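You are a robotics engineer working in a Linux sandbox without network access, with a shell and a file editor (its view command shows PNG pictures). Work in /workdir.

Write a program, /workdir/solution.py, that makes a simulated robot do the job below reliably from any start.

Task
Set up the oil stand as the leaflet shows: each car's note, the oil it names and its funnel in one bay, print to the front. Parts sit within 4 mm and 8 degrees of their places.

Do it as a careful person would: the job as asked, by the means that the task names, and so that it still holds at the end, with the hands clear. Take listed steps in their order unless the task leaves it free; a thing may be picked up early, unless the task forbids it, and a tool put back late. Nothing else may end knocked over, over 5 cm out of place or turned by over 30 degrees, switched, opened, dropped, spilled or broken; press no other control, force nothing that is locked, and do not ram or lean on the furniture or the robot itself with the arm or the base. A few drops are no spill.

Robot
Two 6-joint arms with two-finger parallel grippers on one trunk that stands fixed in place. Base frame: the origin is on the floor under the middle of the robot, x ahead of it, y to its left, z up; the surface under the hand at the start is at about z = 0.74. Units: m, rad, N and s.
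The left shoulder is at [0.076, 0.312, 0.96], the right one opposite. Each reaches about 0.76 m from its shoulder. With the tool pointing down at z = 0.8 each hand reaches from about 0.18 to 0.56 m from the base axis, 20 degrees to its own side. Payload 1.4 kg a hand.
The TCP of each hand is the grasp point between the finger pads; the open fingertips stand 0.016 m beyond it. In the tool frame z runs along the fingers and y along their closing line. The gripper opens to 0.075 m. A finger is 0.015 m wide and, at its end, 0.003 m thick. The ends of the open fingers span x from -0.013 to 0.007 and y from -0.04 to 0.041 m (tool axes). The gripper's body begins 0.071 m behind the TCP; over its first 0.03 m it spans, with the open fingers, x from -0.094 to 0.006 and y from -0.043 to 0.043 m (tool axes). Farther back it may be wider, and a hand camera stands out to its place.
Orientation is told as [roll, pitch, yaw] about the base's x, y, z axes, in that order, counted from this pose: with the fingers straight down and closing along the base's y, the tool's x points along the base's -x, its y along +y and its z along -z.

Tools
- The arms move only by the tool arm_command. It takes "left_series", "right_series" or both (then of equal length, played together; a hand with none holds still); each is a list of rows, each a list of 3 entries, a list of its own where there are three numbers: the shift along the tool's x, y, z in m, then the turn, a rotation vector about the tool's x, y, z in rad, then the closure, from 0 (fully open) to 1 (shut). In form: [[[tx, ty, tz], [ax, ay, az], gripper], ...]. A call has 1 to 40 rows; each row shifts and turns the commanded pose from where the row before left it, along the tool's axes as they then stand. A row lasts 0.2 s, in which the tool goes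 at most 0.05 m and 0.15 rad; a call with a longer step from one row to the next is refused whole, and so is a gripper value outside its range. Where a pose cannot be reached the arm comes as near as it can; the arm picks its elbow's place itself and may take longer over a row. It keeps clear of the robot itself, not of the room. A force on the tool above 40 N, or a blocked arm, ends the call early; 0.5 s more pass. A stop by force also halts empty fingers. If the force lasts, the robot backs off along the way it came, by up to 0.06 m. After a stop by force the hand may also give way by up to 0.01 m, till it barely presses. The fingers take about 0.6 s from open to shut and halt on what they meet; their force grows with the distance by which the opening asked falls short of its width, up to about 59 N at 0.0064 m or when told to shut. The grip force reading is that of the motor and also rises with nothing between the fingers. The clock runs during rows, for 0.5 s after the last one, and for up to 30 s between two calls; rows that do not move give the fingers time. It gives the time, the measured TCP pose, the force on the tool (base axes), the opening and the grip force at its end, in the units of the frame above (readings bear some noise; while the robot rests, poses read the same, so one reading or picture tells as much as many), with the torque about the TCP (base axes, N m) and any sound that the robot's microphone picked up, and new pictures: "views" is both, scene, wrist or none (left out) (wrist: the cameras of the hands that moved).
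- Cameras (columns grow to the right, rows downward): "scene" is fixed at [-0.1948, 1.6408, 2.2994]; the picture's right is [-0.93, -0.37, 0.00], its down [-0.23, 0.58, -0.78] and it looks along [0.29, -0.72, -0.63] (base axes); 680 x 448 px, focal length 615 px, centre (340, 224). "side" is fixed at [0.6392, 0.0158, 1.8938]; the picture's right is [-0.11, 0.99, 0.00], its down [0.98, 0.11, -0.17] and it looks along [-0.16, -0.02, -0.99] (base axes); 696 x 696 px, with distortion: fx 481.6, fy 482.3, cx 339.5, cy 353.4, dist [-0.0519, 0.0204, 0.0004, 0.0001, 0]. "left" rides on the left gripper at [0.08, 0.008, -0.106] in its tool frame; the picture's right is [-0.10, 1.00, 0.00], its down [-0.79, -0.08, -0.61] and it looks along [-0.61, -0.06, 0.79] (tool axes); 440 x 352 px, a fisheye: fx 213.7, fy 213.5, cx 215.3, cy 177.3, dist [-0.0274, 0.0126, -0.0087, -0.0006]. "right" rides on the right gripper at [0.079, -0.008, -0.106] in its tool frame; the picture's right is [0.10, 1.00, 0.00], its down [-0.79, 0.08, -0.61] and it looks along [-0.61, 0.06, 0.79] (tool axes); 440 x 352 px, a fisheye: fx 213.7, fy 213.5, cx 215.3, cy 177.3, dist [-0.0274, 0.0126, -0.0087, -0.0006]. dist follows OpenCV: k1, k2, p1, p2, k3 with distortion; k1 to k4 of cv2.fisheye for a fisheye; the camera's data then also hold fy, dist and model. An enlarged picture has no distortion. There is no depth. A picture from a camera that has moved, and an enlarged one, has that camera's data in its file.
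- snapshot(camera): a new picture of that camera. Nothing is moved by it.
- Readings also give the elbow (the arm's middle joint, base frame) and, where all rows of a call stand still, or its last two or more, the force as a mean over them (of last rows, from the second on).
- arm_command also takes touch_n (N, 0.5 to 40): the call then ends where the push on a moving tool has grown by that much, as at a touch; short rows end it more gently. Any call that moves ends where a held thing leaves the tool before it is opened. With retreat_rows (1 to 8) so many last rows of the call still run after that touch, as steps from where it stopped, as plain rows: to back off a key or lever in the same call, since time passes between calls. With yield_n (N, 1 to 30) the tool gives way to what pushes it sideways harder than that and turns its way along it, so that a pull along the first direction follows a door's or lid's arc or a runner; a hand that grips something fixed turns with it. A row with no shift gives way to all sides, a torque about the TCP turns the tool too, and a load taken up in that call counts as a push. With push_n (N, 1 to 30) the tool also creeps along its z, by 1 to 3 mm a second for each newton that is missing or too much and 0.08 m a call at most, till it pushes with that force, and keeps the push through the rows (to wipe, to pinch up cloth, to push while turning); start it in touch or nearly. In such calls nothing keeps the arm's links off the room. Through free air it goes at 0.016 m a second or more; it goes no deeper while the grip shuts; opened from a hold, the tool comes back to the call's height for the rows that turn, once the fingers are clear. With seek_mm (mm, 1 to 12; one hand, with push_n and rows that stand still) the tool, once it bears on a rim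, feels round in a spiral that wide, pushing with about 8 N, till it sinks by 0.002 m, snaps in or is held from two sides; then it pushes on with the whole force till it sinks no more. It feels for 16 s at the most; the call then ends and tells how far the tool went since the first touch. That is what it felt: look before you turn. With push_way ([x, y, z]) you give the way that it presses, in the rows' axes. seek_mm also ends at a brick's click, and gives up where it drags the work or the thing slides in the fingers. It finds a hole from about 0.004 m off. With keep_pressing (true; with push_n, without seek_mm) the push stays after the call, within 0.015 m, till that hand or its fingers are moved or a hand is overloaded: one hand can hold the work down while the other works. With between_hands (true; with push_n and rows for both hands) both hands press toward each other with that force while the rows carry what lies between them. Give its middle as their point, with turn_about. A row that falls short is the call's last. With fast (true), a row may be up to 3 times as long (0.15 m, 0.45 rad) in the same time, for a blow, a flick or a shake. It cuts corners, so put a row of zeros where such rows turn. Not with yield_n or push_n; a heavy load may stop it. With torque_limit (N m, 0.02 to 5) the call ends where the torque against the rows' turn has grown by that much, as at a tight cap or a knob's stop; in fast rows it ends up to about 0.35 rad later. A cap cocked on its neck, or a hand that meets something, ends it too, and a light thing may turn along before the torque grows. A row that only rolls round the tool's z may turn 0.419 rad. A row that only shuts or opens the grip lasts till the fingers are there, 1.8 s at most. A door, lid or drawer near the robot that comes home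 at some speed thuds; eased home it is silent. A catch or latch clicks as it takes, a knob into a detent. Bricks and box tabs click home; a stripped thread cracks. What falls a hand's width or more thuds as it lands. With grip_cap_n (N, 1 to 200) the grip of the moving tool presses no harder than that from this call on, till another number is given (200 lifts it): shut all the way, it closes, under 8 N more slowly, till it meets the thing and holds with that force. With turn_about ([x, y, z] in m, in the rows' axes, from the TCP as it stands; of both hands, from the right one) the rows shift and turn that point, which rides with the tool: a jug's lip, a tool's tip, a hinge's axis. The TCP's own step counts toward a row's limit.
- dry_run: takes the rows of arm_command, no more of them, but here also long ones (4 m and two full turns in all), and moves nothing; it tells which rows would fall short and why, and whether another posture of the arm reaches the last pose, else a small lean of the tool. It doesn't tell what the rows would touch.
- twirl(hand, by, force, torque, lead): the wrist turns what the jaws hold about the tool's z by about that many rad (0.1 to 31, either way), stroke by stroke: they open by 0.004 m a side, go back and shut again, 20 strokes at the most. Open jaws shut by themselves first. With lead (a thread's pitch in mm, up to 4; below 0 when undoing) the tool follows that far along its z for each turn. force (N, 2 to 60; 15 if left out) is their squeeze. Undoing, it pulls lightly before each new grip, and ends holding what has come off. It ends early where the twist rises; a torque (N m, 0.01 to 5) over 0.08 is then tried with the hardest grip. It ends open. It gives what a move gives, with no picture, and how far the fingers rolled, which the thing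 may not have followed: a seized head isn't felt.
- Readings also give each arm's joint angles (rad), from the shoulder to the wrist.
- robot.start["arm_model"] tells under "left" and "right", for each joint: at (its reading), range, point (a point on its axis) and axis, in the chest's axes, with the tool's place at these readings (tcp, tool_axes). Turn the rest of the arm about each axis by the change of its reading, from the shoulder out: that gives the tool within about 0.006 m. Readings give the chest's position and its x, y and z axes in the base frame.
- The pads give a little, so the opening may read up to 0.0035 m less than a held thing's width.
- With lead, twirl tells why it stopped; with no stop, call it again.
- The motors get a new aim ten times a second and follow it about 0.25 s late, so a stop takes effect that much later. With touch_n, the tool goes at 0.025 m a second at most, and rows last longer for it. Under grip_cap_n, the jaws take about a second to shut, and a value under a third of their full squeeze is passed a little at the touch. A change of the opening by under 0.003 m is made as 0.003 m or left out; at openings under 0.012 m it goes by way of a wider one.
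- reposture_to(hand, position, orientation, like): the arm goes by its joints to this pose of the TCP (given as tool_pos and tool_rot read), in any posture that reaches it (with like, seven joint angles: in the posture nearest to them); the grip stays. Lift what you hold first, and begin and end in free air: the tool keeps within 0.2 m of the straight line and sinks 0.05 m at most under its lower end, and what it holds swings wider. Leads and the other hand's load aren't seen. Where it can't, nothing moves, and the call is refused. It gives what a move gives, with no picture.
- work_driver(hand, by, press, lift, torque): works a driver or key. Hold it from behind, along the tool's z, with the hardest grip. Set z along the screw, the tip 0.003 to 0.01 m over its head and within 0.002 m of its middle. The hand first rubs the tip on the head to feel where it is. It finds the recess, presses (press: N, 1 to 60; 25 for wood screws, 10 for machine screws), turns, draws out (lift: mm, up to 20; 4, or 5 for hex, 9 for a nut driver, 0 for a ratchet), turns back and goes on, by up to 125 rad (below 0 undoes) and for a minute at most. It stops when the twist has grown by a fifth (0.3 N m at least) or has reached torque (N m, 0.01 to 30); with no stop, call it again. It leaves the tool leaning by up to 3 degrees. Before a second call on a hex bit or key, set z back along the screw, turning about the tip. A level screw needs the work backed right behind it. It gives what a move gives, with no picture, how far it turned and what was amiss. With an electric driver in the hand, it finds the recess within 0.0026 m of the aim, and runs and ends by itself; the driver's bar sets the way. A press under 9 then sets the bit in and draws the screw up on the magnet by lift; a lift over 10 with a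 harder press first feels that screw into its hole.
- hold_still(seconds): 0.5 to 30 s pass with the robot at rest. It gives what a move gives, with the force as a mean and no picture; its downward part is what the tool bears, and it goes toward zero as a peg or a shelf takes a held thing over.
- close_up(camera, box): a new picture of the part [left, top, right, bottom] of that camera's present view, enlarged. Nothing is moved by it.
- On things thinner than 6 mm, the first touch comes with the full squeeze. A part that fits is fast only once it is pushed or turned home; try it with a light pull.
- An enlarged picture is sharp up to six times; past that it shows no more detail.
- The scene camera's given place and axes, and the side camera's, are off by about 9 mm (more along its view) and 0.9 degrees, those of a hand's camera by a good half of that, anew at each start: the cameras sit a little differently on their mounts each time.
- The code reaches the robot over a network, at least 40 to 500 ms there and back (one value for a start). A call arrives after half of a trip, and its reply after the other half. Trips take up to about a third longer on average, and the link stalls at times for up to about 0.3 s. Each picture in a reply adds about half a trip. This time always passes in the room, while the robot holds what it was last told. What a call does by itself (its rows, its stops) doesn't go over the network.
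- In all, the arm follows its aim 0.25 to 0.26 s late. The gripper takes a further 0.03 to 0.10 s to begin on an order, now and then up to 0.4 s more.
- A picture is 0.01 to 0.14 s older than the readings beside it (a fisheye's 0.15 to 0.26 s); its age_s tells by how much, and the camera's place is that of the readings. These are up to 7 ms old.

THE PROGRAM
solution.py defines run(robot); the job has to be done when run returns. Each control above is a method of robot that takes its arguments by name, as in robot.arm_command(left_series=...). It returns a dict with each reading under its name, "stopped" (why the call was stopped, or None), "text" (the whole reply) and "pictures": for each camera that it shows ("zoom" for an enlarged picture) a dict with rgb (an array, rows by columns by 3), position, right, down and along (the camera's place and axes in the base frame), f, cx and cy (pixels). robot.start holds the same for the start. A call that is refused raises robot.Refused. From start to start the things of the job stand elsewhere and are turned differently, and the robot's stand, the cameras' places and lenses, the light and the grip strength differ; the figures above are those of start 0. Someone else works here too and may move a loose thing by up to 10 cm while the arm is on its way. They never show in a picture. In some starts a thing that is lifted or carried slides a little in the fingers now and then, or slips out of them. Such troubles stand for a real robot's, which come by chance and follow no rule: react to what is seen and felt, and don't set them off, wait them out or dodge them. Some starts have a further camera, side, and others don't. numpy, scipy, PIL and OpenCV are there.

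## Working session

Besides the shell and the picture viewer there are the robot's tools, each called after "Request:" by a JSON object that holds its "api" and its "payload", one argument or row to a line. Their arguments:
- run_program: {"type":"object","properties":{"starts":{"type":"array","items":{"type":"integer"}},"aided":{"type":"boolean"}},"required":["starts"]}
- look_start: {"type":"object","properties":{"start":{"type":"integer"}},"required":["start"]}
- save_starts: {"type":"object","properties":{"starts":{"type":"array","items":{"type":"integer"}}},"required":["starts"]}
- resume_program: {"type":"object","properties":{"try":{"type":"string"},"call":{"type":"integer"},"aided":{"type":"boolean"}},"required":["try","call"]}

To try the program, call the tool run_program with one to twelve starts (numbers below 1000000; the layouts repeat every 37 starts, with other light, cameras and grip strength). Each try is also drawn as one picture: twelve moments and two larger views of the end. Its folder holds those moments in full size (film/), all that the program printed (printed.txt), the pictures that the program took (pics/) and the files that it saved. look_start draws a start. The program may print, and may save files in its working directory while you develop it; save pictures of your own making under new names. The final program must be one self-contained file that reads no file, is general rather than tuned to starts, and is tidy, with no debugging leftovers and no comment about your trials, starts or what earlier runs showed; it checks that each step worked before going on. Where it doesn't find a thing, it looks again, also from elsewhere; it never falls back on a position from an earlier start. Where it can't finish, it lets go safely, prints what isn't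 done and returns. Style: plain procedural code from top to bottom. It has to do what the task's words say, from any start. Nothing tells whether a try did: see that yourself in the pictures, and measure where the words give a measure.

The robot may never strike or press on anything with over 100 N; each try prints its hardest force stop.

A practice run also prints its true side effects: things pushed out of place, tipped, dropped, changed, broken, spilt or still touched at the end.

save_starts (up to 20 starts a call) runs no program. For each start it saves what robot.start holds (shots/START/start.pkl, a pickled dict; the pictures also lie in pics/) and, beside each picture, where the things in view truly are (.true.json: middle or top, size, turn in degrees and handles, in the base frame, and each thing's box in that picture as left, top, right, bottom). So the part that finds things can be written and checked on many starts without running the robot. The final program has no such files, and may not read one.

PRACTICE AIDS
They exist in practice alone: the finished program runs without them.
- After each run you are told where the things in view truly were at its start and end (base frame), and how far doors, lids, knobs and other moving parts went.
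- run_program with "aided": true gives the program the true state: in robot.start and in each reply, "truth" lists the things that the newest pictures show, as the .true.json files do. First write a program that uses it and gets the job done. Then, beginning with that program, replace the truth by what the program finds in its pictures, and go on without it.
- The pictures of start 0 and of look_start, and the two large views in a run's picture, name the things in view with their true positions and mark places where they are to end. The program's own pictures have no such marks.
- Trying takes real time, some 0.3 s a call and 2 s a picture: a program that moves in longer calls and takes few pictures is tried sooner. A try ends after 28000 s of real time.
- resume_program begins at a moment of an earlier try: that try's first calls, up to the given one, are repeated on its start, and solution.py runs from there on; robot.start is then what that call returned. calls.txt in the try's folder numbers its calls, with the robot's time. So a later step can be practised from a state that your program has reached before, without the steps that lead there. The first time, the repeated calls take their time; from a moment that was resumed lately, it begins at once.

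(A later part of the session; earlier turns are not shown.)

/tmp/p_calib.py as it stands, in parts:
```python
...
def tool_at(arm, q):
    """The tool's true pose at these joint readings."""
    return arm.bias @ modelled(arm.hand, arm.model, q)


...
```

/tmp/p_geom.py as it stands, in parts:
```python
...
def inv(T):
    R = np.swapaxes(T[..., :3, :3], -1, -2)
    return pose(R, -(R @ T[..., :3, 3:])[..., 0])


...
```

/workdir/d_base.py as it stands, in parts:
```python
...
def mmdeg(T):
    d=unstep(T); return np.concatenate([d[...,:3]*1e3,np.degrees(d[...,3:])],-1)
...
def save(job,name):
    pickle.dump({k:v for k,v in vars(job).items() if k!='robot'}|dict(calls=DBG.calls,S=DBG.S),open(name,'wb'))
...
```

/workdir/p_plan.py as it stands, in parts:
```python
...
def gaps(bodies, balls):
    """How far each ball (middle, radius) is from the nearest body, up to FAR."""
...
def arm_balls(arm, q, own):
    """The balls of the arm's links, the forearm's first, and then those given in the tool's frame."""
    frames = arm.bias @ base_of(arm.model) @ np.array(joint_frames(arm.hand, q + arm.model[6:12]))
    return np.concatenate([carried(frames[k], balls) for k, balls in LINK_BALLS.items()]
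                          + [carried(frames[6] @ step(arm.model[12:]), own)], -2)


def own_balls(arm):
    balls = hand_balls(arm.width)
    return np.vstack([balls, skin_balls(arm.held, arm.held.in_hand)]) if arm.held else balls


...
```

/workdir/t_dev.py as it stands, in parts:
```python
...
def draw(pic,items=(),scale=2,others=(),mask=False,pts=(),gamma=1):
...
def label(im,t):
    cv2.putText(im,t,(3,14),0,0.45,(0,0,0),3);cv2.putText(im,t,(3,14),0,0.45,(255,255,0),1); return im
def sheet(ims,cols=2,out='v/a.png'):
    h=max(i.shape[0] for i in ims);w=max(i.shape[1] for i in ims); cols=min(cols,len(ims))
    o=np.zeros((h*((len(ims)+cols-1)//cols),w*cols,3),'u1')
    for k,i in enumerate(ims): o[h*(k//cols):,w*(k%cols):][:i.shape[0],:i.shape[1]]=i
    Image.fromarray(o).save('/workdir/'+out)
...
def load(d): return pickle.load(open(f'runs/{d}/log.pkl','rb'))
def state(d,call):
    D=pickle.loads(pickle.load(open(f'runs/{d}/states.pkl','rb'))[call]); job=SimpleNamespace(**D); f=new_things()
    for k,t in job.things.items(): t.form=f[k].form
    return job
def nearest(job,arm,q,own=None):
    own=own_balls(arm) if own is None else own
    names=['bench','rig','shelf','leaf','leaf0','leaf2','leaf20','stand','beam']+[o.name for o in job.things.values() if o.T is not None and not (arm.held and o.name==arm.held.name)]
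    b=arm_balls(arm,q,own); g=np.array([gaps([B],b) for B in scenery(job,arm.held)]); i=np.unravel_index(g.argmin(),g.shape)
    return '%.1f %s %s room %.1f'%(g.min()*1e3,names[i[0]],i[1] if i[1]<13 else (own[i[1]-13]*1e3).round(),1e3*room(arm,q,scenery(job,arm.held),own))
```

View /workdir/v/a.png

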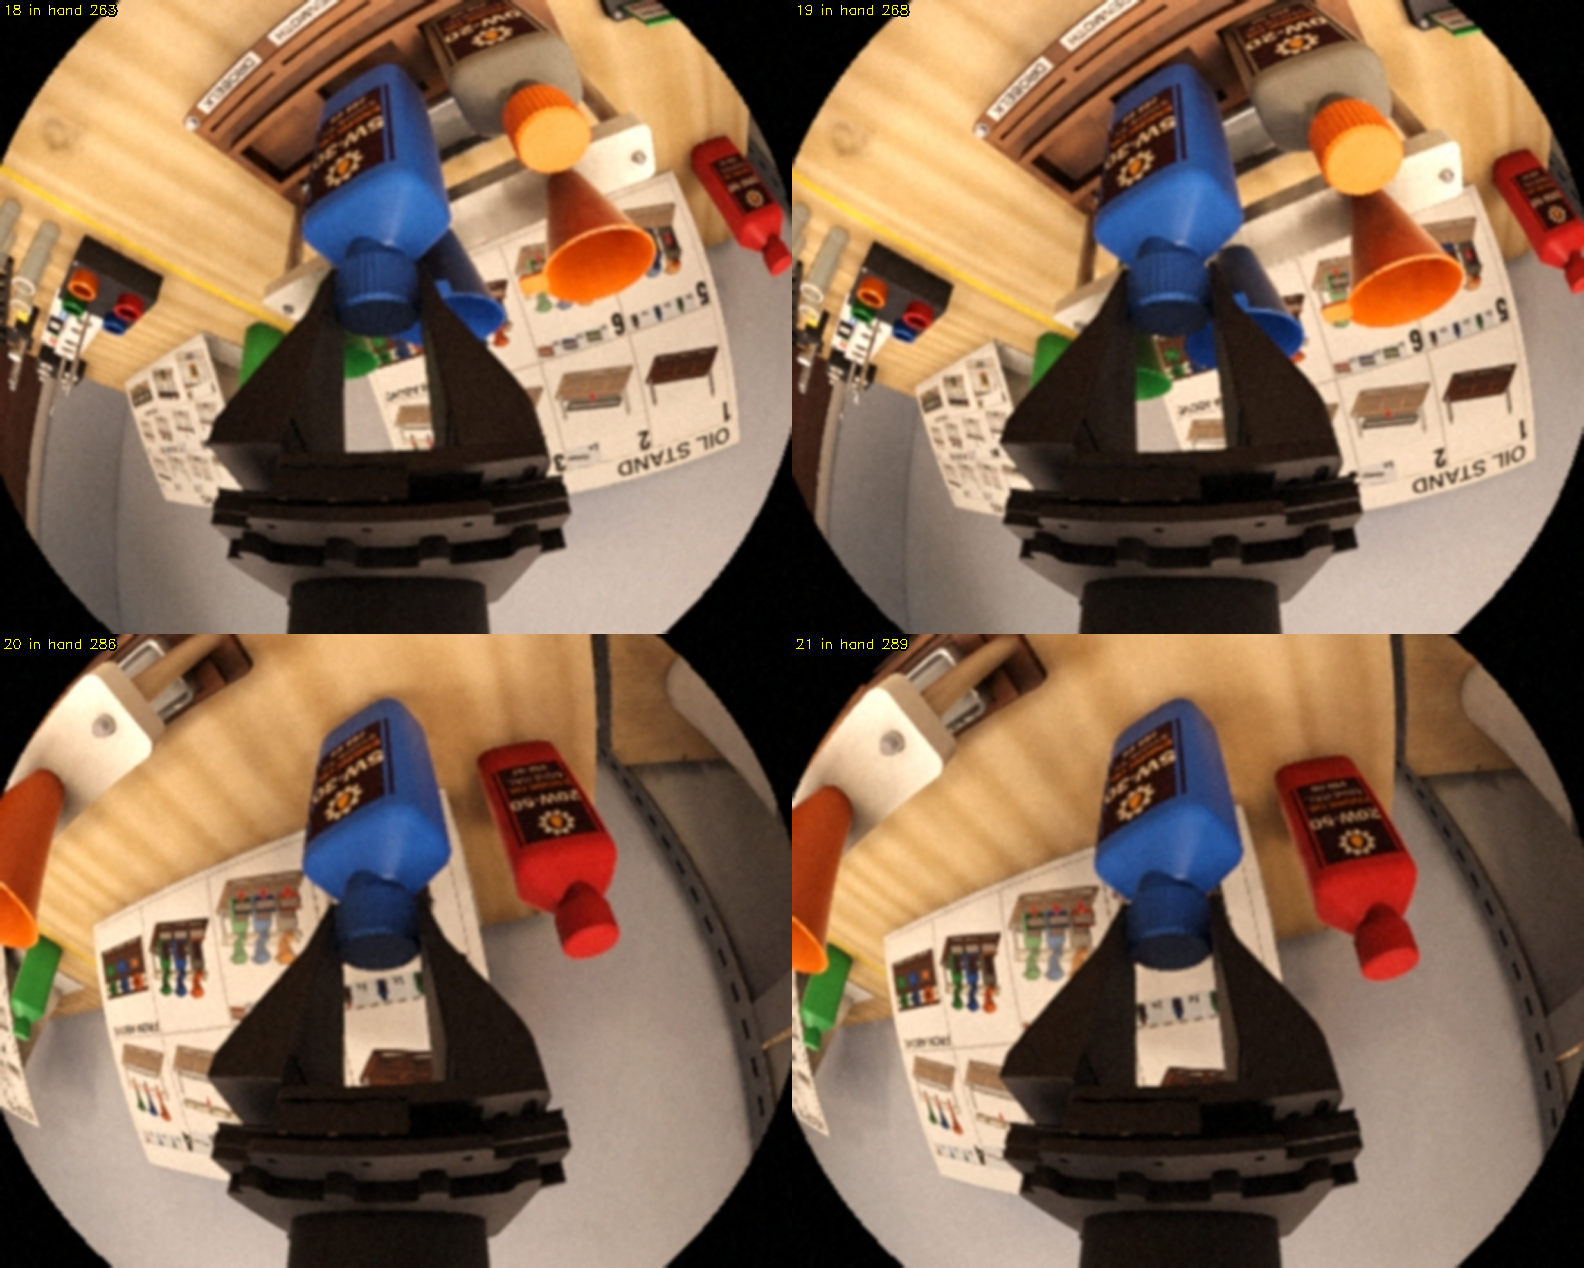

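```bash
cd /workdir && ./pr 024_start17 'blue funnel|orange funnel' | tail -22; ./pr 025_start17 | head -32; cat > t4.py <<'EOF'
L=load('025_start17')
ims=[];seen=set()
for i,(tag,name,T,T0,pic,poses,tr) in enumerate(L):
    if pic.n<=255 and pic.n not in seen:
        seen.add(pic.n); ims.append(label(draw(pic,[],1.1),'%d %s %s %d'%(i,tag,name,pic.n)))
sheet(ims[:16],4)
EOF
./mk t4.py
```

```text
PLAN call 131 orange funnel twist cost 0.3 left yaw -85 lean 40 y -6 to [49.5 78 33 0 0 0.]
134 412 pre-grasp orange funnel m 0.80/0.81/105 at [50.1 73.3 105.4] r [-0.3 -1.3 -6.2] true [49.5 73 105.] yaw -95 tilt 2
SETBACK the orange funnel is not where it was
139 419 find orange funnel m 0.63/0.77/109 at [50.6 74.1 104.8] r [-0.6 -1.4 -6.6] true [49.5 73 105.] yaw -95 tilt 2
141 428 find orange funnel m 0.52/0.71/182 at [50.4 73.6 105.3] r [-0.5 -1.4 -5.1] true [49.5 73 105.] yaw -95 tilt 2
PLAN call 141 blue funnel set cost 1.3 right yaw 110 lean 50 y 7 to [49.5 0 33 0 0 -30.]
145 450 pre-grasp blue funnel m 0.76/0.76/128 at [93.3 -232.5 20.6] r [18.1 -108.4 128.8] true [94.5 -232 20.] yaw 33 tilt 81
148 457 gripped blue funnel miss [-0.4 2.1 -2.6] [0.4 0.1 -0.3] w 52.4 F [-0.2 -0.6 0.7] g 13
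150 460 in hand blue funnel m 0.86/0.86/101 at [94.4 -233.2 39.8] r [18.3 -110.7 127.7] d [-2.5 0.3 3.5 -0.1 1.6 -0.2] stand 0.00 true [95.5 -232 41.] yaw 35 tilt 81
153 478 in hand blue funnel m 0.78/0.78/104 at [44.6 2.2 212.3] r [1.3 1.4 -29.5] d [-3 0.4 2.9 -0.7 -1.9 0.4] stand 0.60 true [44.5 -2 211.] yaw -116 tilt 5
157 488 hover blue funnel miss [-0.8 -0.9 0.1] [0 -0.3 -0.2] w 52.3 F [4.1 1 0.7] g 12
158 489 in hand blue funnel m 0.78/0.78/102 at [46.8 -4.9 200.1] r [0 -0.7 -30.] d [0.1 0.6 -0.1 0.1 0.3 -0.4] stand 0.62 true [46.5 -9 199.] yaw -117 tilt 4
161 496 hover blue funnel miss [0.8 0.4 -0.7] [-0.1 0.2 -0.2] w 52.3 F [3.1 0.6 1.7] g 12
162 498 down 0 blue funnel miss [-0.3 -0.6 81.5] [-0.1 -0.2 0.] w 52.3 F [1 0.4 0.2] g 11
163 502 bottom blue funnel miss [0.7 1.1 4.5] [0.5 -0.7 0.1] w 52.3 F [1 0.8 -0.2] g 12
167 508 after blue funnel m 0.53/0.77/54 at [48.5 -8.1 106.6] r [-3.4 -1.6 -17.5] true [47.5 -4 104.] yaw -114 tilt 2
PLAN call 167 blue funnel twist cost 0.2 left yaw -45 lean 25 y -2 to [49.5 0 33 0 0 0.]
171 525 pre-grasp blue funnel m 0.39/0.76/66 at [49.1 -5.9 103.3] r [2.3 -1.3 -22.] true [47.5 -4 104.] yaw -114 tilt 2
174 532 gripped blue funnel miss [0.8 0.8 -0.4] [0.2 -0.1 -0.] w 52.4 F [0.7 0.3 0.4] g 10
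176 537 in hand blue funnel m 0.54/0.75/74 at [49.6 -7.1 108.8] r [-0.2 0.7 -1.1] d [-1.1 -0.7 0.7 0.8 0.5 0.4] stand 0.70 true [48.5 -5 110.] yaw -92 tilt 1
178 540 bottom blue funnel miss [0.9 -0.5 -0.7] [-0.2 -0.3 0.5] w 52.4 F [1.5 0.2 0.7] g 10
182 546 after blue funnel m 0.47/0.78/96 at [50.9 -6.3 103.2] r [-0.9 -0.3 -0.6] true [49.5 -5 105.] yaw -90 tilt 1
PLAN call 182 green funnel set cost 1.6 right yaw -110 lean -70 y 11 to [49.5 -78 33 0 0 30.]
186 569 pre-grasp green funnel m 0.70/0.74/120 at [-87.3 -234.2 20.6] r [20.5 106.6 -126.7] true [-85.5 -232 20.] yaw 147 tilt 81
190 579 gripped green funnel miss [-1.4 0.7 -0.9] [-0.1 -0 0.] w 52.0 F [1.2 0.5 -0.3] g 12
192 582 in hand green funnel m 0.52/0.70/38 at [-84.9 -233.6 42.] r [18.7 108 -128.6] d [-0.7 -1 1.2 -2.4 -0 1.2] stand 0.00 true [-84.5 -232 43.] yaw 146 tilt 81
195 598 in hand green funnel m 0.45/0.76/39 at [53.6 -82 213.6] r [1.1 -0.2 29.3] d [-0.2 -0.2 -0.8 -0.2 1.1 0.7] stand 0.00 true [55.5 -83 213.] yaw -63 tilt 1
199 608 hover green funnel miss [0.2 -0.2 2.9] [0.3 -0.6 -0.1] w 52.0 F [2.1 -1 -0.2] g 12
200 610 in hand green funnel m 0.42/0.71/39 at [52 -81.2 202.6] r [0.3 -0.3 30.] d [0.2 0 -0.1 0.1 0.1 0.2] stand 0.00 true [55.5 -83 203.] yaw -62 tilt 2
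202 615 hover green funnel miss [0 0.6 -0.5] [-0 -0.2 0.2] w 52.0 F [1.6 -0.5 0.] g 12
203 617 down 0 green funnel miss [0.8 -0.3 82.5] [-0.1 -0 0.1] w 52.0 F [-0.1 0.5 0.4] g 12
204 620 bottom green funnel miss [-1.8 0.5 0.1] [-0.2 0.6 -0.] w 51.9 F [-2.3 -1.2 1.4] g 12
208 627 find green funnel m 0.57/0.62/75 at [51.2 -82.4 104.4] r [-1.8 0.7 27.7] true [52.5 -83 105.] yaw -62 tilt 2
PLAN call 208 green funnel twist cost 0.2 left yaw -70 lean 30 y -4 to [49.5 -78 33 0 0 0.]
212 643 pre-grasp green funnel m 0.89/0.89/102 at [52.7 -83.5 105.] r [-2.1 -0.9 28.6] true [52.5 -83 105.] yaw -62 tilt 2
215 650 gripped green funnel miss [0.2 -0 -1.3] [0 0.2 0.1] w 53.0 F [2.1 -1.3 0.7] g 9
217 656 in hand green funnel m 0.75/0.92/35 at [48.3 -81.8 109.] r [0.7 0.8 0.1] d [-1 -0.2 -1.7 0.4 0.7 -0.] stand 0.56 true [48.5 -82 108.] yaw -91 tilt 1
219 659 bottom green funnel miss [0.4 0.7 1.5] [-0.2 -0.3 0.2] w 53.0 F [0.9 -1.3 1.2] g 9
223 665 find green funnel m 0.84/0.92/59 at [48.9 -82.2 104.8] r [-0.2 0.1 -0.6] true [49.5 -83 105.] yaw -91 tilt 1
PLAN call 223 grey bottle set cost 0.9 left yaw -130 lean -16 y 2 to [-10.5 78 10.4 0 0 0.]
226 678 pre-grasp grey bottle m 0.43/0.43/83 at [-114.8 200.2 73.1] r [-0 0 -141.2] true [-115.5 200 73.] yaw 128 tilt 0
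229 684 gripped grey bottle miss [0.5 -0.2 -1.6] [-0.2 0.2 0.3] w 29.4 F [-0.7 1 0.6] g 42
231 687 in hand grey bottle m 0.42/0.42/65 at [-114 200.2 96.] r [0.3 0.5 -141.] d [0.7 -0.2 -0.3 0.1 -0.4 0.2] stand 0.88 true [-114.5 200 95.] yaw 128 tilt 0
234 705 in hand grey bottle m 0.32/0.54/65 at [-10.7 76.7 125.6] r [0.1 -0.1 0.7] d [0.1 0.2 -0.3 0.2 0.4 -0.2] stand 0.64 true [-10.5 77 125.] yaw -91 tilt 0
237 712 hover grey bottle miss [-0.2 0.4 0.1] [-0.4 -0.2 -0.1] w 29.3 F [0.3 -1 -1.7] g 40
238 713 in hand grey bottle m 0.28/0.50/65 at [-10.9 78.2 109.2] r [-0.2 0.2 -0.3] d [-0 0.3 0.1 0.3 -0.2 0.3] stand 0.62 true [-10.5 78 108.] yaw -95 tilt 1
239 716 hover grey bottle miss [0.5 0.7 -0.2] [-0.1 -0.1 -0.] w 29.3 F [-0.1 0.6 -1.1] g 41
240 718 down 0 grey bottle miss [-0.7 0.3 12.5] [-0.1 0 0.1] w 29.3 F [-0.1 -0.6 -1.6] g 40
241 719 bottom grey bottle miss [0.4 0.8 1.] [0.2 0.2 0.2] w 29.3 F [0 -1 0.1] g 41
245 725 find grey bottle m 0.17/0.42/70 at [-12.3 78.3 88.4] r [-0.3 1.1 -2.8] true [-10.5 78 83.] yaw -94 tilt 0
247 733 find grey bottle m 0.20/0.47/220 at [-11 78.5 83.7] r [0.6 -0.7 -0.9] true [-10.5 78 83.] yaw -94 tilt 0
249 738 find grey bottle m 0.35/0.46/364 at [-10.7 78 83.2] r [0.1 -0.4 -3.] true [-10.5 78 83.] yaw -94 tilt 0
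251 746 find grey bottle m 0.39/0.48/519 at [-10.5 77.9 83.1] r [0 -0.5 -3.6] true [-10.5 78 83.] yaw -94 tilt 0
PLAN call 251 blue bottle set cost 0.4 left yaw -30 lean 24 y -2 to [-10.5 0 10.4 0 0 0.]
```

View /workdir/v/a.png

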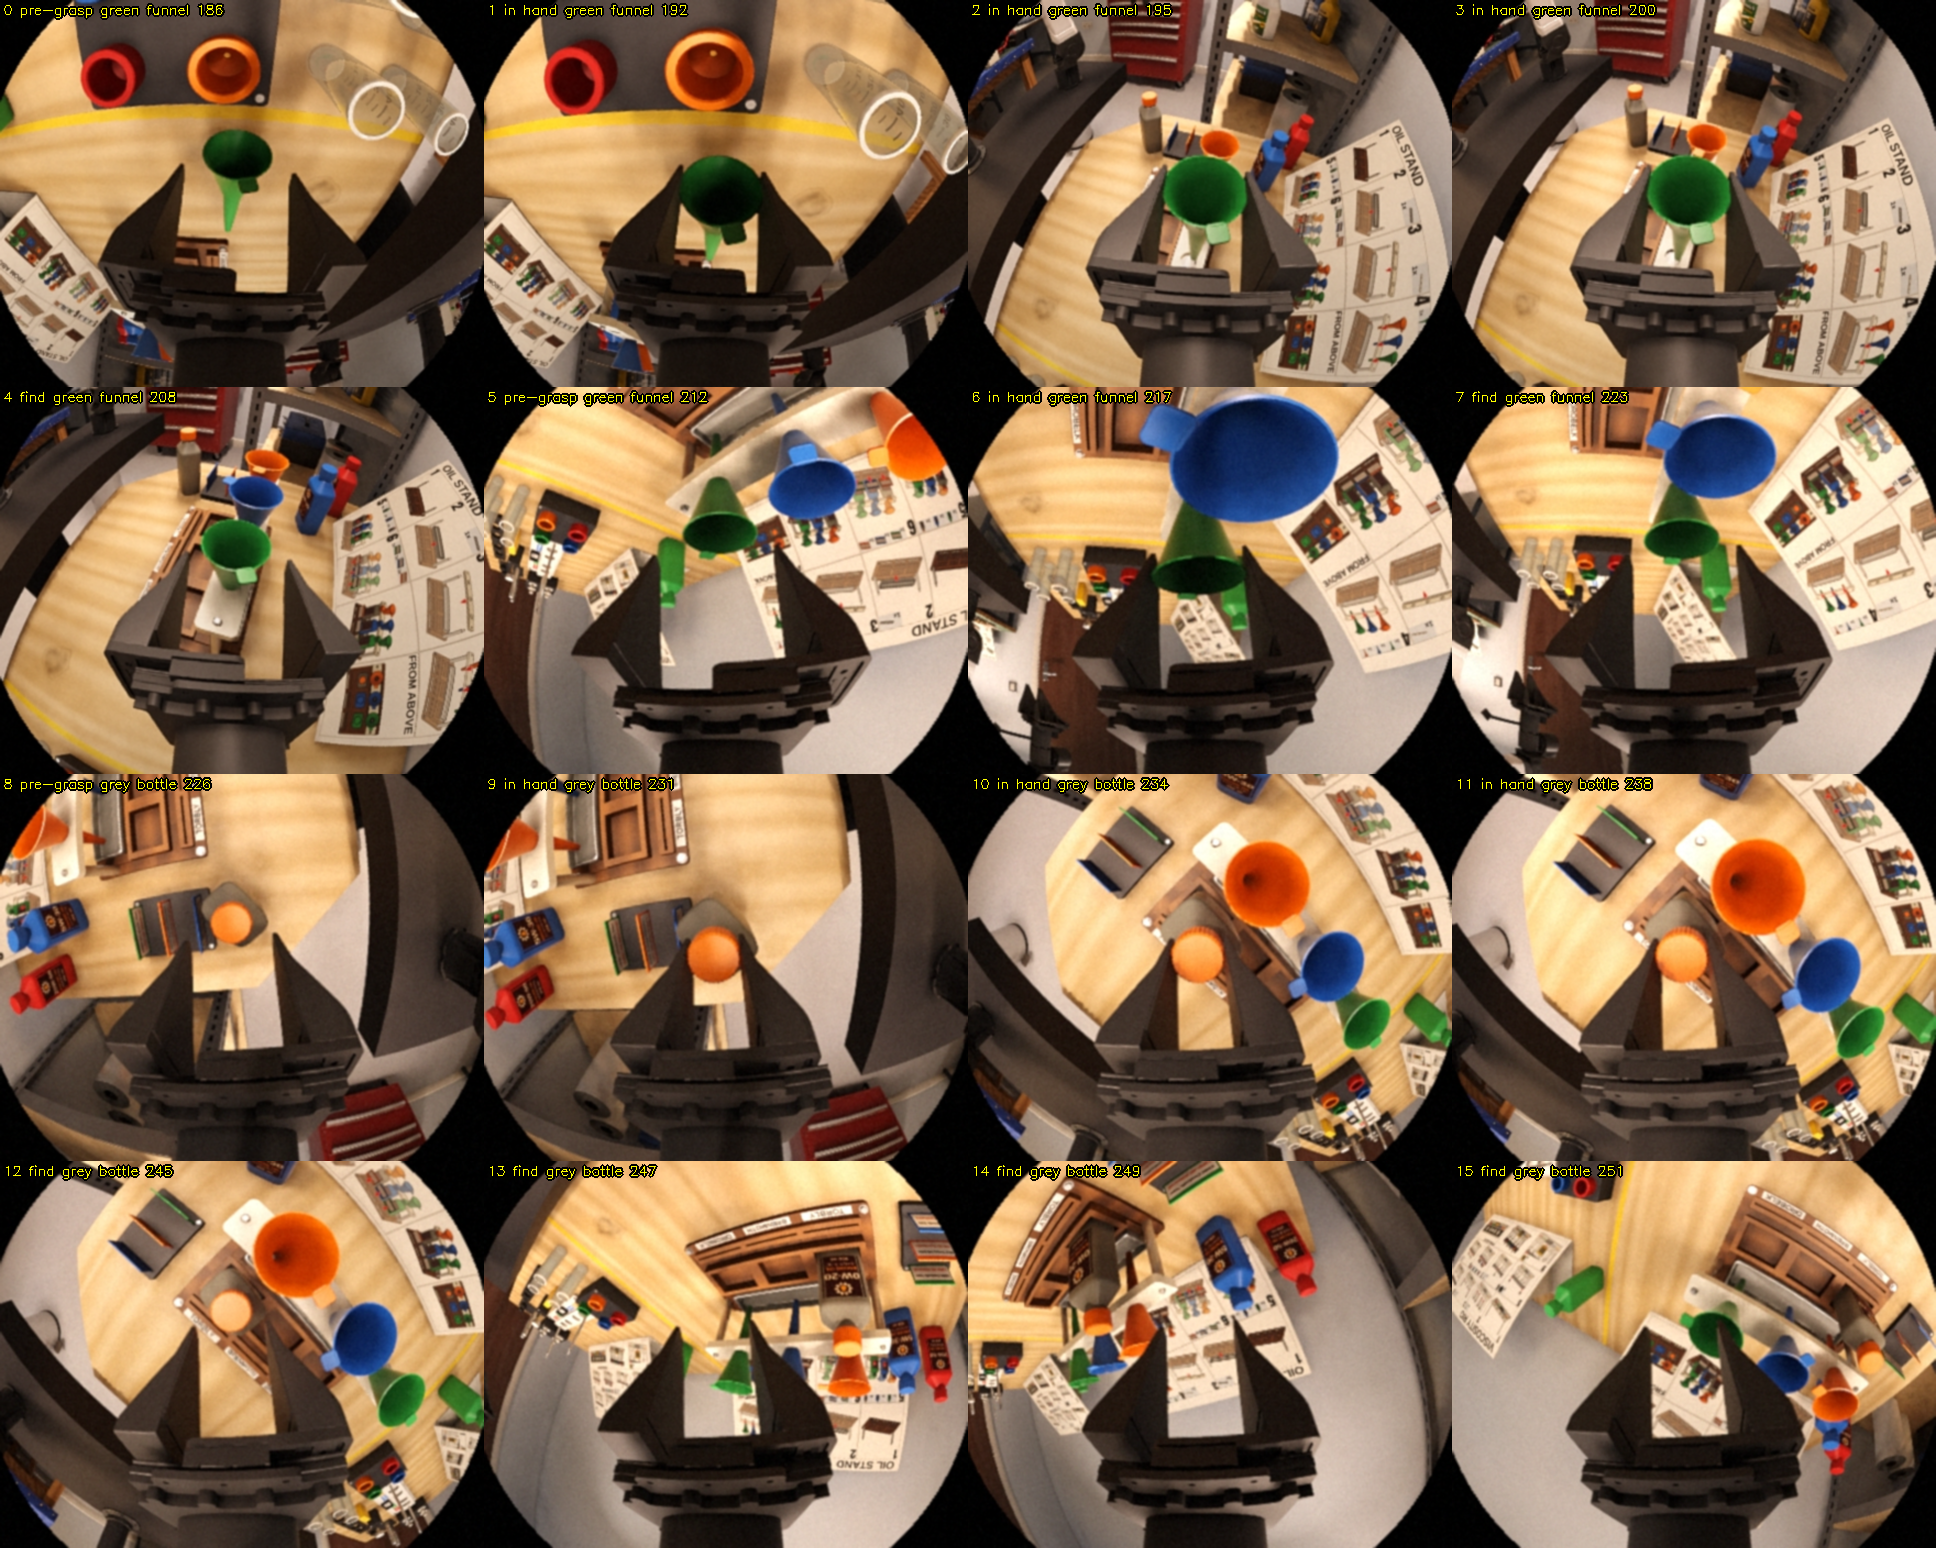

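```bash
cd /workdir && python -c "
from PIL import Image
ims=[Image.open('runs/025_start17/film/'+n) for n in ('04_503s.png','05_561s.png','06_660s.png','07_737s.png')]
print(ims[0].size)
w,h=ims[0].size
o=Image.new('RGB',(2*w,2*h))
for i,m in enumerate(ims): o.paste(m,(i%2*w,i//2*h))
o.save('v/a.png')
"; sed -n 176,210p runs/025_start17/calls.txt | cut -c1-160; ls runs/025_start17/pics | head -40; ls runs/024_start17/film
```

```text
(640, 400)
176 536.9 s arm_command
177 538.7 s arm_command
178 540.2 s arm_command
179 541.6 s arm_command
180 543.1 s arm_command
181 545.4 s arm_command
182 546.5 s arm_command
183 554.8 s arm_command
184 560.6 s arm_command
185 567.7 s arm_command
186 568.8 s arm_command
187 571.8 s arm_command
188 574.0 s arm_command
189 575.8 s arm_command
190 578.6 s arm_command
191 580.4 s arm_command
192 581.5 s arm_command
193 592.2 s arm_command
194 597.3 s arm_command
195 598.5 s arm_command
196 601.7 s arm_command
197 604.0 s arm_command
198 606.4 s arm_command
199 608.5 s arm_command
200 609.6 s arm_command
201 612.8 s arm_command
202 615.0 s arm_command
203 616.9 s arm_command
204 620.5 s arm_command
205 621.9 s arm_command
206 623.1 s arm_command
207 626.3 s arm_command
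208 627.4 s arm_command
209 630.5 s arm_command
210 635.8 s arm_command
225_left.json
225_left.png
230_right.json
230_right.png
236_right.json
236_right.png
240_right.json
240_right.png
245_right.json
245_right.png
254_right.json
254_right.png
258_left.json
258_left.png
263_left.json
263_left.png
270_left.json
270_left.png
273_left.json
273_left.png
278_left.json
278_left.png
282_left.json
282_left.png
286_left.json
286_left.png
293_left.json
293_left.png
295_left.json
295_left.png
298_left.json
298_left.png
300_left.json
300_left.png
303_left.json
303_left.png
309_left.json
309_left.png
313_left.json
313_left.png
00_262s.png
01_278s.png
02_317s.png
03_336s.png
04_354s.png
05_400s.png
06_426s.png
07_477s.png
08_503s.png
09_530s.png
10_595s.png
11_613s.png
```

View /workdir/v/a.png

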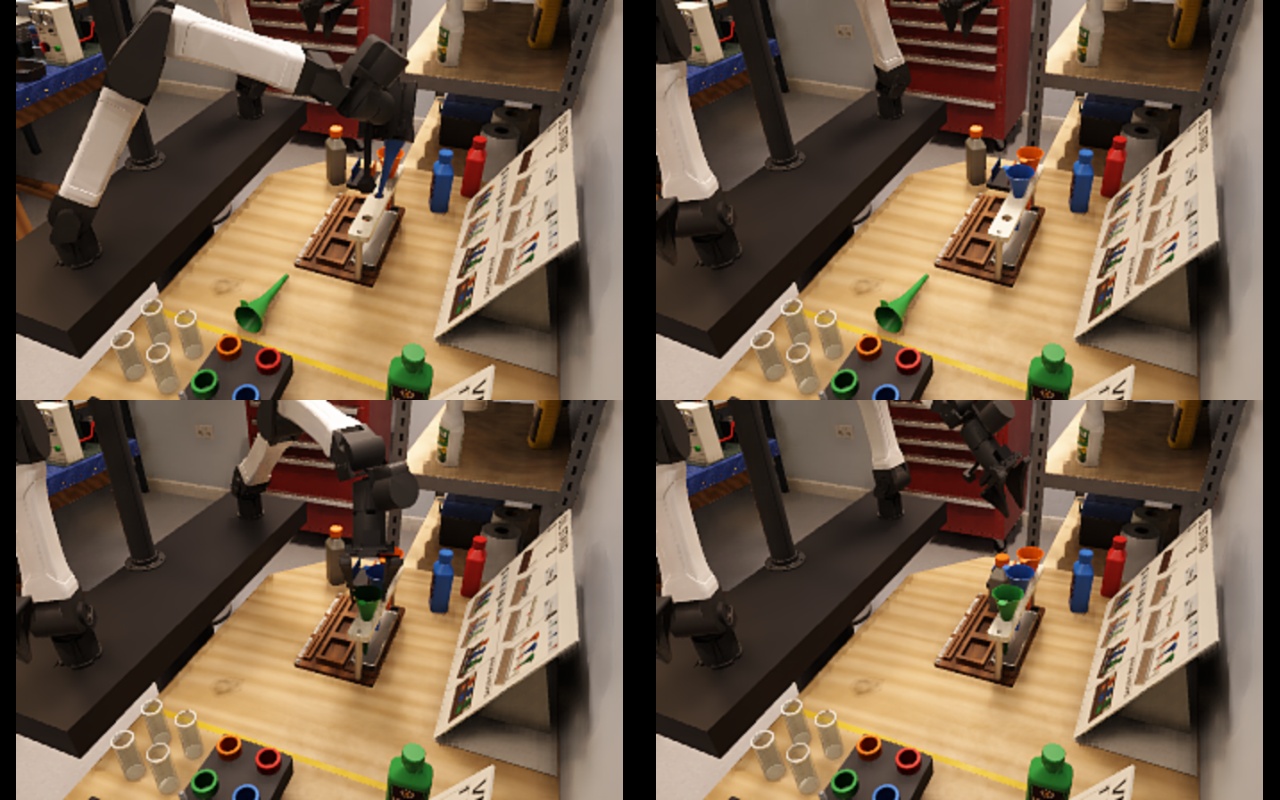

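```bash
cd /workdir && cat > t4.py <<'EOF'
ims=[]
for n in ('024_start17/film/09_530s.png','025_start17/film/05_561s.png','024_start17/film/10_595s.png','024_start17/film/11_613s.png'):
    im=np.array(Image.open('runs/'+n).convert('RGB'))[130:230,310:410]
    ims.append(label(cv2.resize(im,None,fx=4.5,fy=4.5,interpolation=cv2.INTER_CUBIC),n))
L=load('025_start17')
for i in (2,3,4):
    ims.append(cv2.resize(L[i][4].rgb[90:215,160:285],None,fx=3.6,fy=3.6,interpolation=cv2.INTER_CUBIC))
sheet(ims,4)
M=pickle.load(open('runs/025_start17/moves.pkl','rb'))
job=state('025_start17',208)
arm=job.arms['right']; th=job.things['green funnel']; arm.width=0.052
th.in_hand=inv(L[3][4].tool)@L[3][2]
bf=job.things['blue funnel']
print(mmdeg(bf.T))
for m in M:
    if 183<=m[0]<=208:
        arm=job.arms[m[1]]
        arm.held=th if m[5] else None
        own=own_balls(arm)
        b=arm_balls(arm,np.vstack([m[2],m[4]]),own); g=gaps([(bf.T,bf.form['solids'])],b); i=np.unravel_index(g.argmin(),g.shape)
        print(m[0],m[1],m[5],len(m[2]),'%.1f'%(g.min()*1e3),i,(own[i[1]-13]*1e3).round(), 'end %.1f'%(g[-1].min()*1e3))
EOF
./mk t4.py
```

```text
[51.35 -2.42 32.15 -0.9  -0.29 -0.57]
183 right None 1 30.0 (np.int64(0), np.int64(0)) [-25. -11. -78.  20.] end 30.0
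184 left None 24 30.0 (np.int64(0), np.int64(0)) [-25. -11. -78.  20.] end 30.0
185 right None 30 30.0 (np.int64(0), np.int64(0)) [-25. -11. -78.  20.] end 30.0
186 right None 1 30.0 (np.int64(0), np.int64(0)) [-25. -11. -78.  20.] end 30.0
187 right None 5 30.0 (np.int64(0), np.int64(0)) [-25. -11. -78.  20.] end 30.0
188 right None 6 30.0 (np.int64(0), np.int64(0)) [-25. -11. -78.  20.] end 30.0
189 right None 4 30.0 (np.int64(0), np.int64(0)) [-25. -11. -78.  20.] end 30.0
190 right None 1 30.0 (np.int64(0), np.int64(0)) [-25. -11. -78.  20.] end 30.0
191 right green funnel 4 30.0 (np.int64(0), np.int64(0)) [-15.   2. -27.   0.] end 30.0
192 right green funnel 1 30.0 (np.int64(0), np.int64(0)) [-15.   2. -27.   0.] end 30.0
194 right green funnel 61 27.7 (np.int64(60), np.int64(172)) [-93.   2.  48.   0.] end 28.8
195 right green funnel 1 27.7 (np.int64(0), np.int64(172)) [-93.   2.  48.   0.] end 28.8
196 right green funnel 6 28.6 (np.int64(4), np.int64(172)) [-93.   2.  48.   0.] end 28.7
197 right green funnel 6 28.4 (np.int64(5), np.int64(180)) [-81.   2.  44.   0.] end 30.0
198 right green funnel 7 27.2 (np.int64(6), np.int64(180)) [-81.   2.  44.   0.] end 27.9
199 right green funnel 6 27.9 (np.int64(0), np.int64(172)) [-93.   2.  48.   0.] end 28.3
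200 right green funnel 1 27.4 (np.int64(1), np.int64(172)) [-93.   2.  48.   0.] end 27.4
201 right green funnel 6 28.0 (np.int64(5), np.int64(180)) [-81.   2.  44.   0.] end 30.0
202 right green funnel 6 27.3 (np.int64(5), np.int64(180)) [-81.   2.  44.   0.] end 28.5
203 right green funnel 5 28.3 (np.int64(0), np.int64(180)) [-81.   2.  44.   0.] end 29.5
204 right green funnel 13 8.7 (np.int64(11), np.int64(338)) [ 9.  8. 28.  0.] end 10.0
205 right None 2 22.5 (np.int64(2), np.int64(22)) [ 6. 27. 15.  1.] end 22.5
206 right None 1 23.0 (np.int64(0), np.int64(22)) [ 6. 27. 15.  1.] end 23.3
207 right None 11 24.2 (np.int64(0), np.int64(22)) [ 6. 27. 15.  1.] end 30.0
208 right None 1 30.0 (np.int64(0), np.int64(0)) [-25. -11. -78.  20.] end 30.0
```

View /workdir/v/a.png

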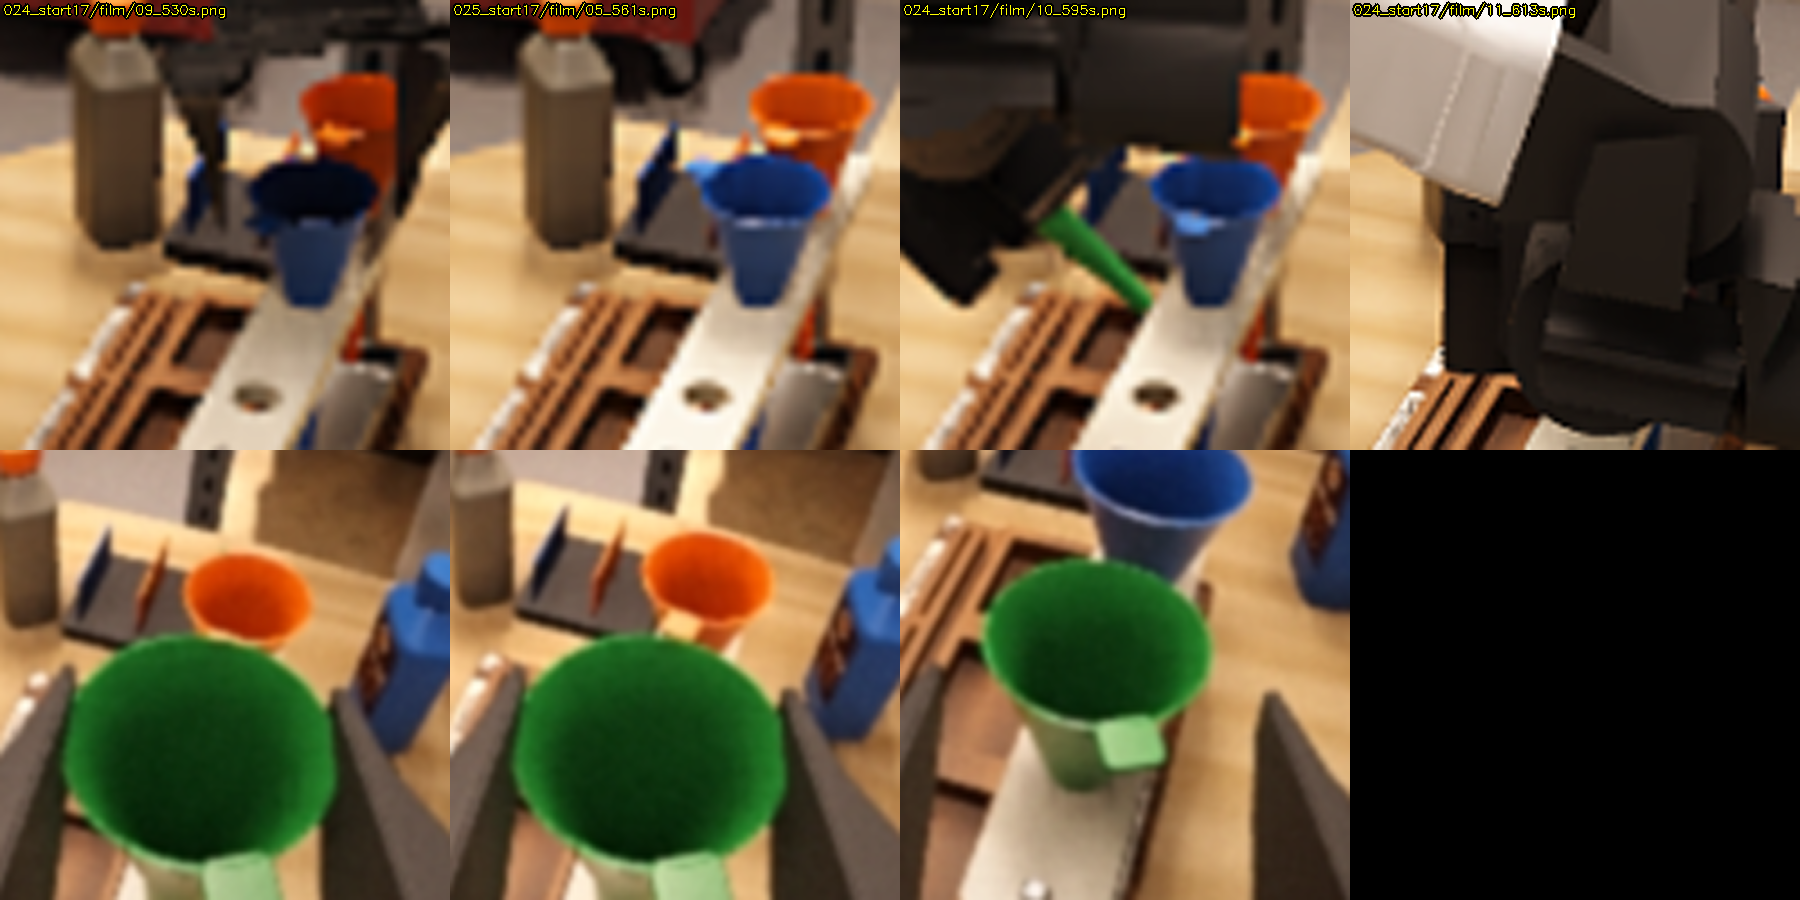

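```bash
cd /workdir && cat > t4.py <<'EOF'
ims=[]
ims.append(label(cv2.resize(np.array(Image.open('runs/025_start17/pics/225_left.png').convert('RGB')),None,fx=1.5,fy=1.5),'025 225'))
for e in load('024_start17'):
    if e[4].n==182: ims.append(label(draw(e[4],[],1.5),'024 182'))
sheet(ims[:2],2)
for r in ('024','025'):
  M=pickle.load(open('runs/%s_start17/moves.pkl'%r,'rb'))
  job=state('024_start17',182); bf=job.things['blue funnel']
  for m in M:
    if 181<=m[0]<=185 and m[1]=='left':
        arm=job.arms['left']; own=own_balls(arm)
        print(r,m[0],'q0',np.degrees(m[3]).round(),'end',np.degrees(m[4]).round())
        for q in m[2][:12]: print('    ',mmdeg(tool_at(arm,q)).round(),nearest(job,arm,q))
EOF
./mk t4.py; cat runs/025_start17/pics/225_left.json | head -c 600
```

```text
024 181 q0 [-29.  39.  68.  50.  -4. -14.] end [-29.  34.  67.  56.  -5. -15.]
     [ 46.   5. 180.  58. 144. -12.] 4.6 blue funnel [ -4. -35.  10.   2.] room 4.6
     [ 44.   7. 188.  58. 144. -13.] 4.2 blue funnel [ -1. -34.  15.   1.] room 4.2
     [ 40.  11. 199.  58. 144. -13.] 10.4 blue funnel [  6. -34.  15.   1.] room 10.4
     [ 37.  14. 209.  58. 144. -13.] 17.5 orange funnel [ 6. 34. 15.  1.] room 17.5
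     [ 34.  16. 217.  58. 144. -12.] 24.2 orange funnel [ 6. 34. 15.  1.] room 24.2
     [ 32.  17. 221.  58. 144. -12.] 27.2 orange funnel [ 6. 34. 15.  1.] room 27.2
024 182 q0 [-29.  33.  67.  57.  -5. -15.] end [-29.  34.  67.  56.  -5. -15.]
     [ 33.  18. 220.  58. 144. -12.] 27.2 orange funnel [ 6. 34. 15.  1.] room 27.2
024 184 q0 [-29.  33.  67.  57.  -5. -15.] end [ 55. -12. 100.  81.   0.  -0.]
     [ 33.  22. 222.  57. 144. -12.] 28.3 orange funnel [ 6. 34. 15.  1.] room 28.3
     [ 34.  33. 225.  54. 146. -11.] 30.0 bench 0 room 30.0
     [ 35.  52. 235.  50. 147. -10.] 30.0 bench 0 room 30.0
     [ 36.  76. 248.  44. 149.  -9.] 30.0 bench 0 room 30.0
     [ 34. 105. 263.  37. 150.  -7.] 30.0 bench 0 room 30.0
     [ 30. 137. 280.  29. 152.  -5.] 30.0 bench 0 room 30.0
     [ 21. 171. 297.  20. 153.  -3.] 30.0 bench 0 room 30.0
     [  9. 205. 315.  11. 154.  -0.] 30.0 bench 0 room 30.0
     [ -8. 237. 331.   2. 154.   2.] 30.0 bench 0 room 30.0
     [-27. 266. 346.  -7. 153.   4.] 30.0 bench 0 room 30.0
     [-47. 290. 358. -16. 152.   6.] 30.0 bench 0 room 30.0
     [-67. 310. 369. -23. 151.   8.] 30.0 bench 0 room 30.0
025 184 q0 [-29.  33.  67.  57.  -5. -15.] end [ 55. -12. 100.  81.   0.  -0.]
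     [ 33.  21. 221.  57. 144. -12.] 27.7 orange funnel [ 6. 34. 15.  1.] room 27.7
     [ 33.  33. 223.  54. 146. -11.] 29.2 orange funnel [ 6. 34. 15.  1.] room 29.2
     [ 34.  51. 230.  50. 147. -11.] 30.0 bench 0 room 30.0
     [ 34.  75. 239.  45. 149. -10.] 30.0 bench 0 room 30.0
     [ 32. 103. 250.  39. 151.  -9.] 30.0 bench 0 room 30.0
     [ 27. 135. 262.  31. 152.  -8.] 30.0 bench 0 room 30.0
     [ 18. 170. 274.  23. 154.  -7.] 30.0 bench 0 room 30.0
     [  5. 205. 287.  13. 155.  -5.] 30.0 bench 0 room 30.0
     [-13. 239. 298.   3. 156.  -4.] 30.0 bench 0 room 30.0
     [-33. 269. 308.  -6. 156.  -2.] 30.0 bench 0 room 30.0
     [-56. 295. 317. -16. 155.  -1.] 30.0 bench 0 room 30.0
     [-79. 316. 323. -25. 154.   0.] 30.0 bench 0 room 30.0
{"position": [0.3952, 0.156, 1.0192], "right": [0.7559, 0.6522, 0.057], "down": [0.2866, -0.408, 0.8668], "along": [0.5886, -0.6389, -0.4953], "f": 213.7, "cx": 215.3, "cy": 177.3, "fy": 213.5, "dist": [-0.0274, 0.0126, -0.0087, -0.0006], "model": "fisheye", "age_s": 0.2}
```

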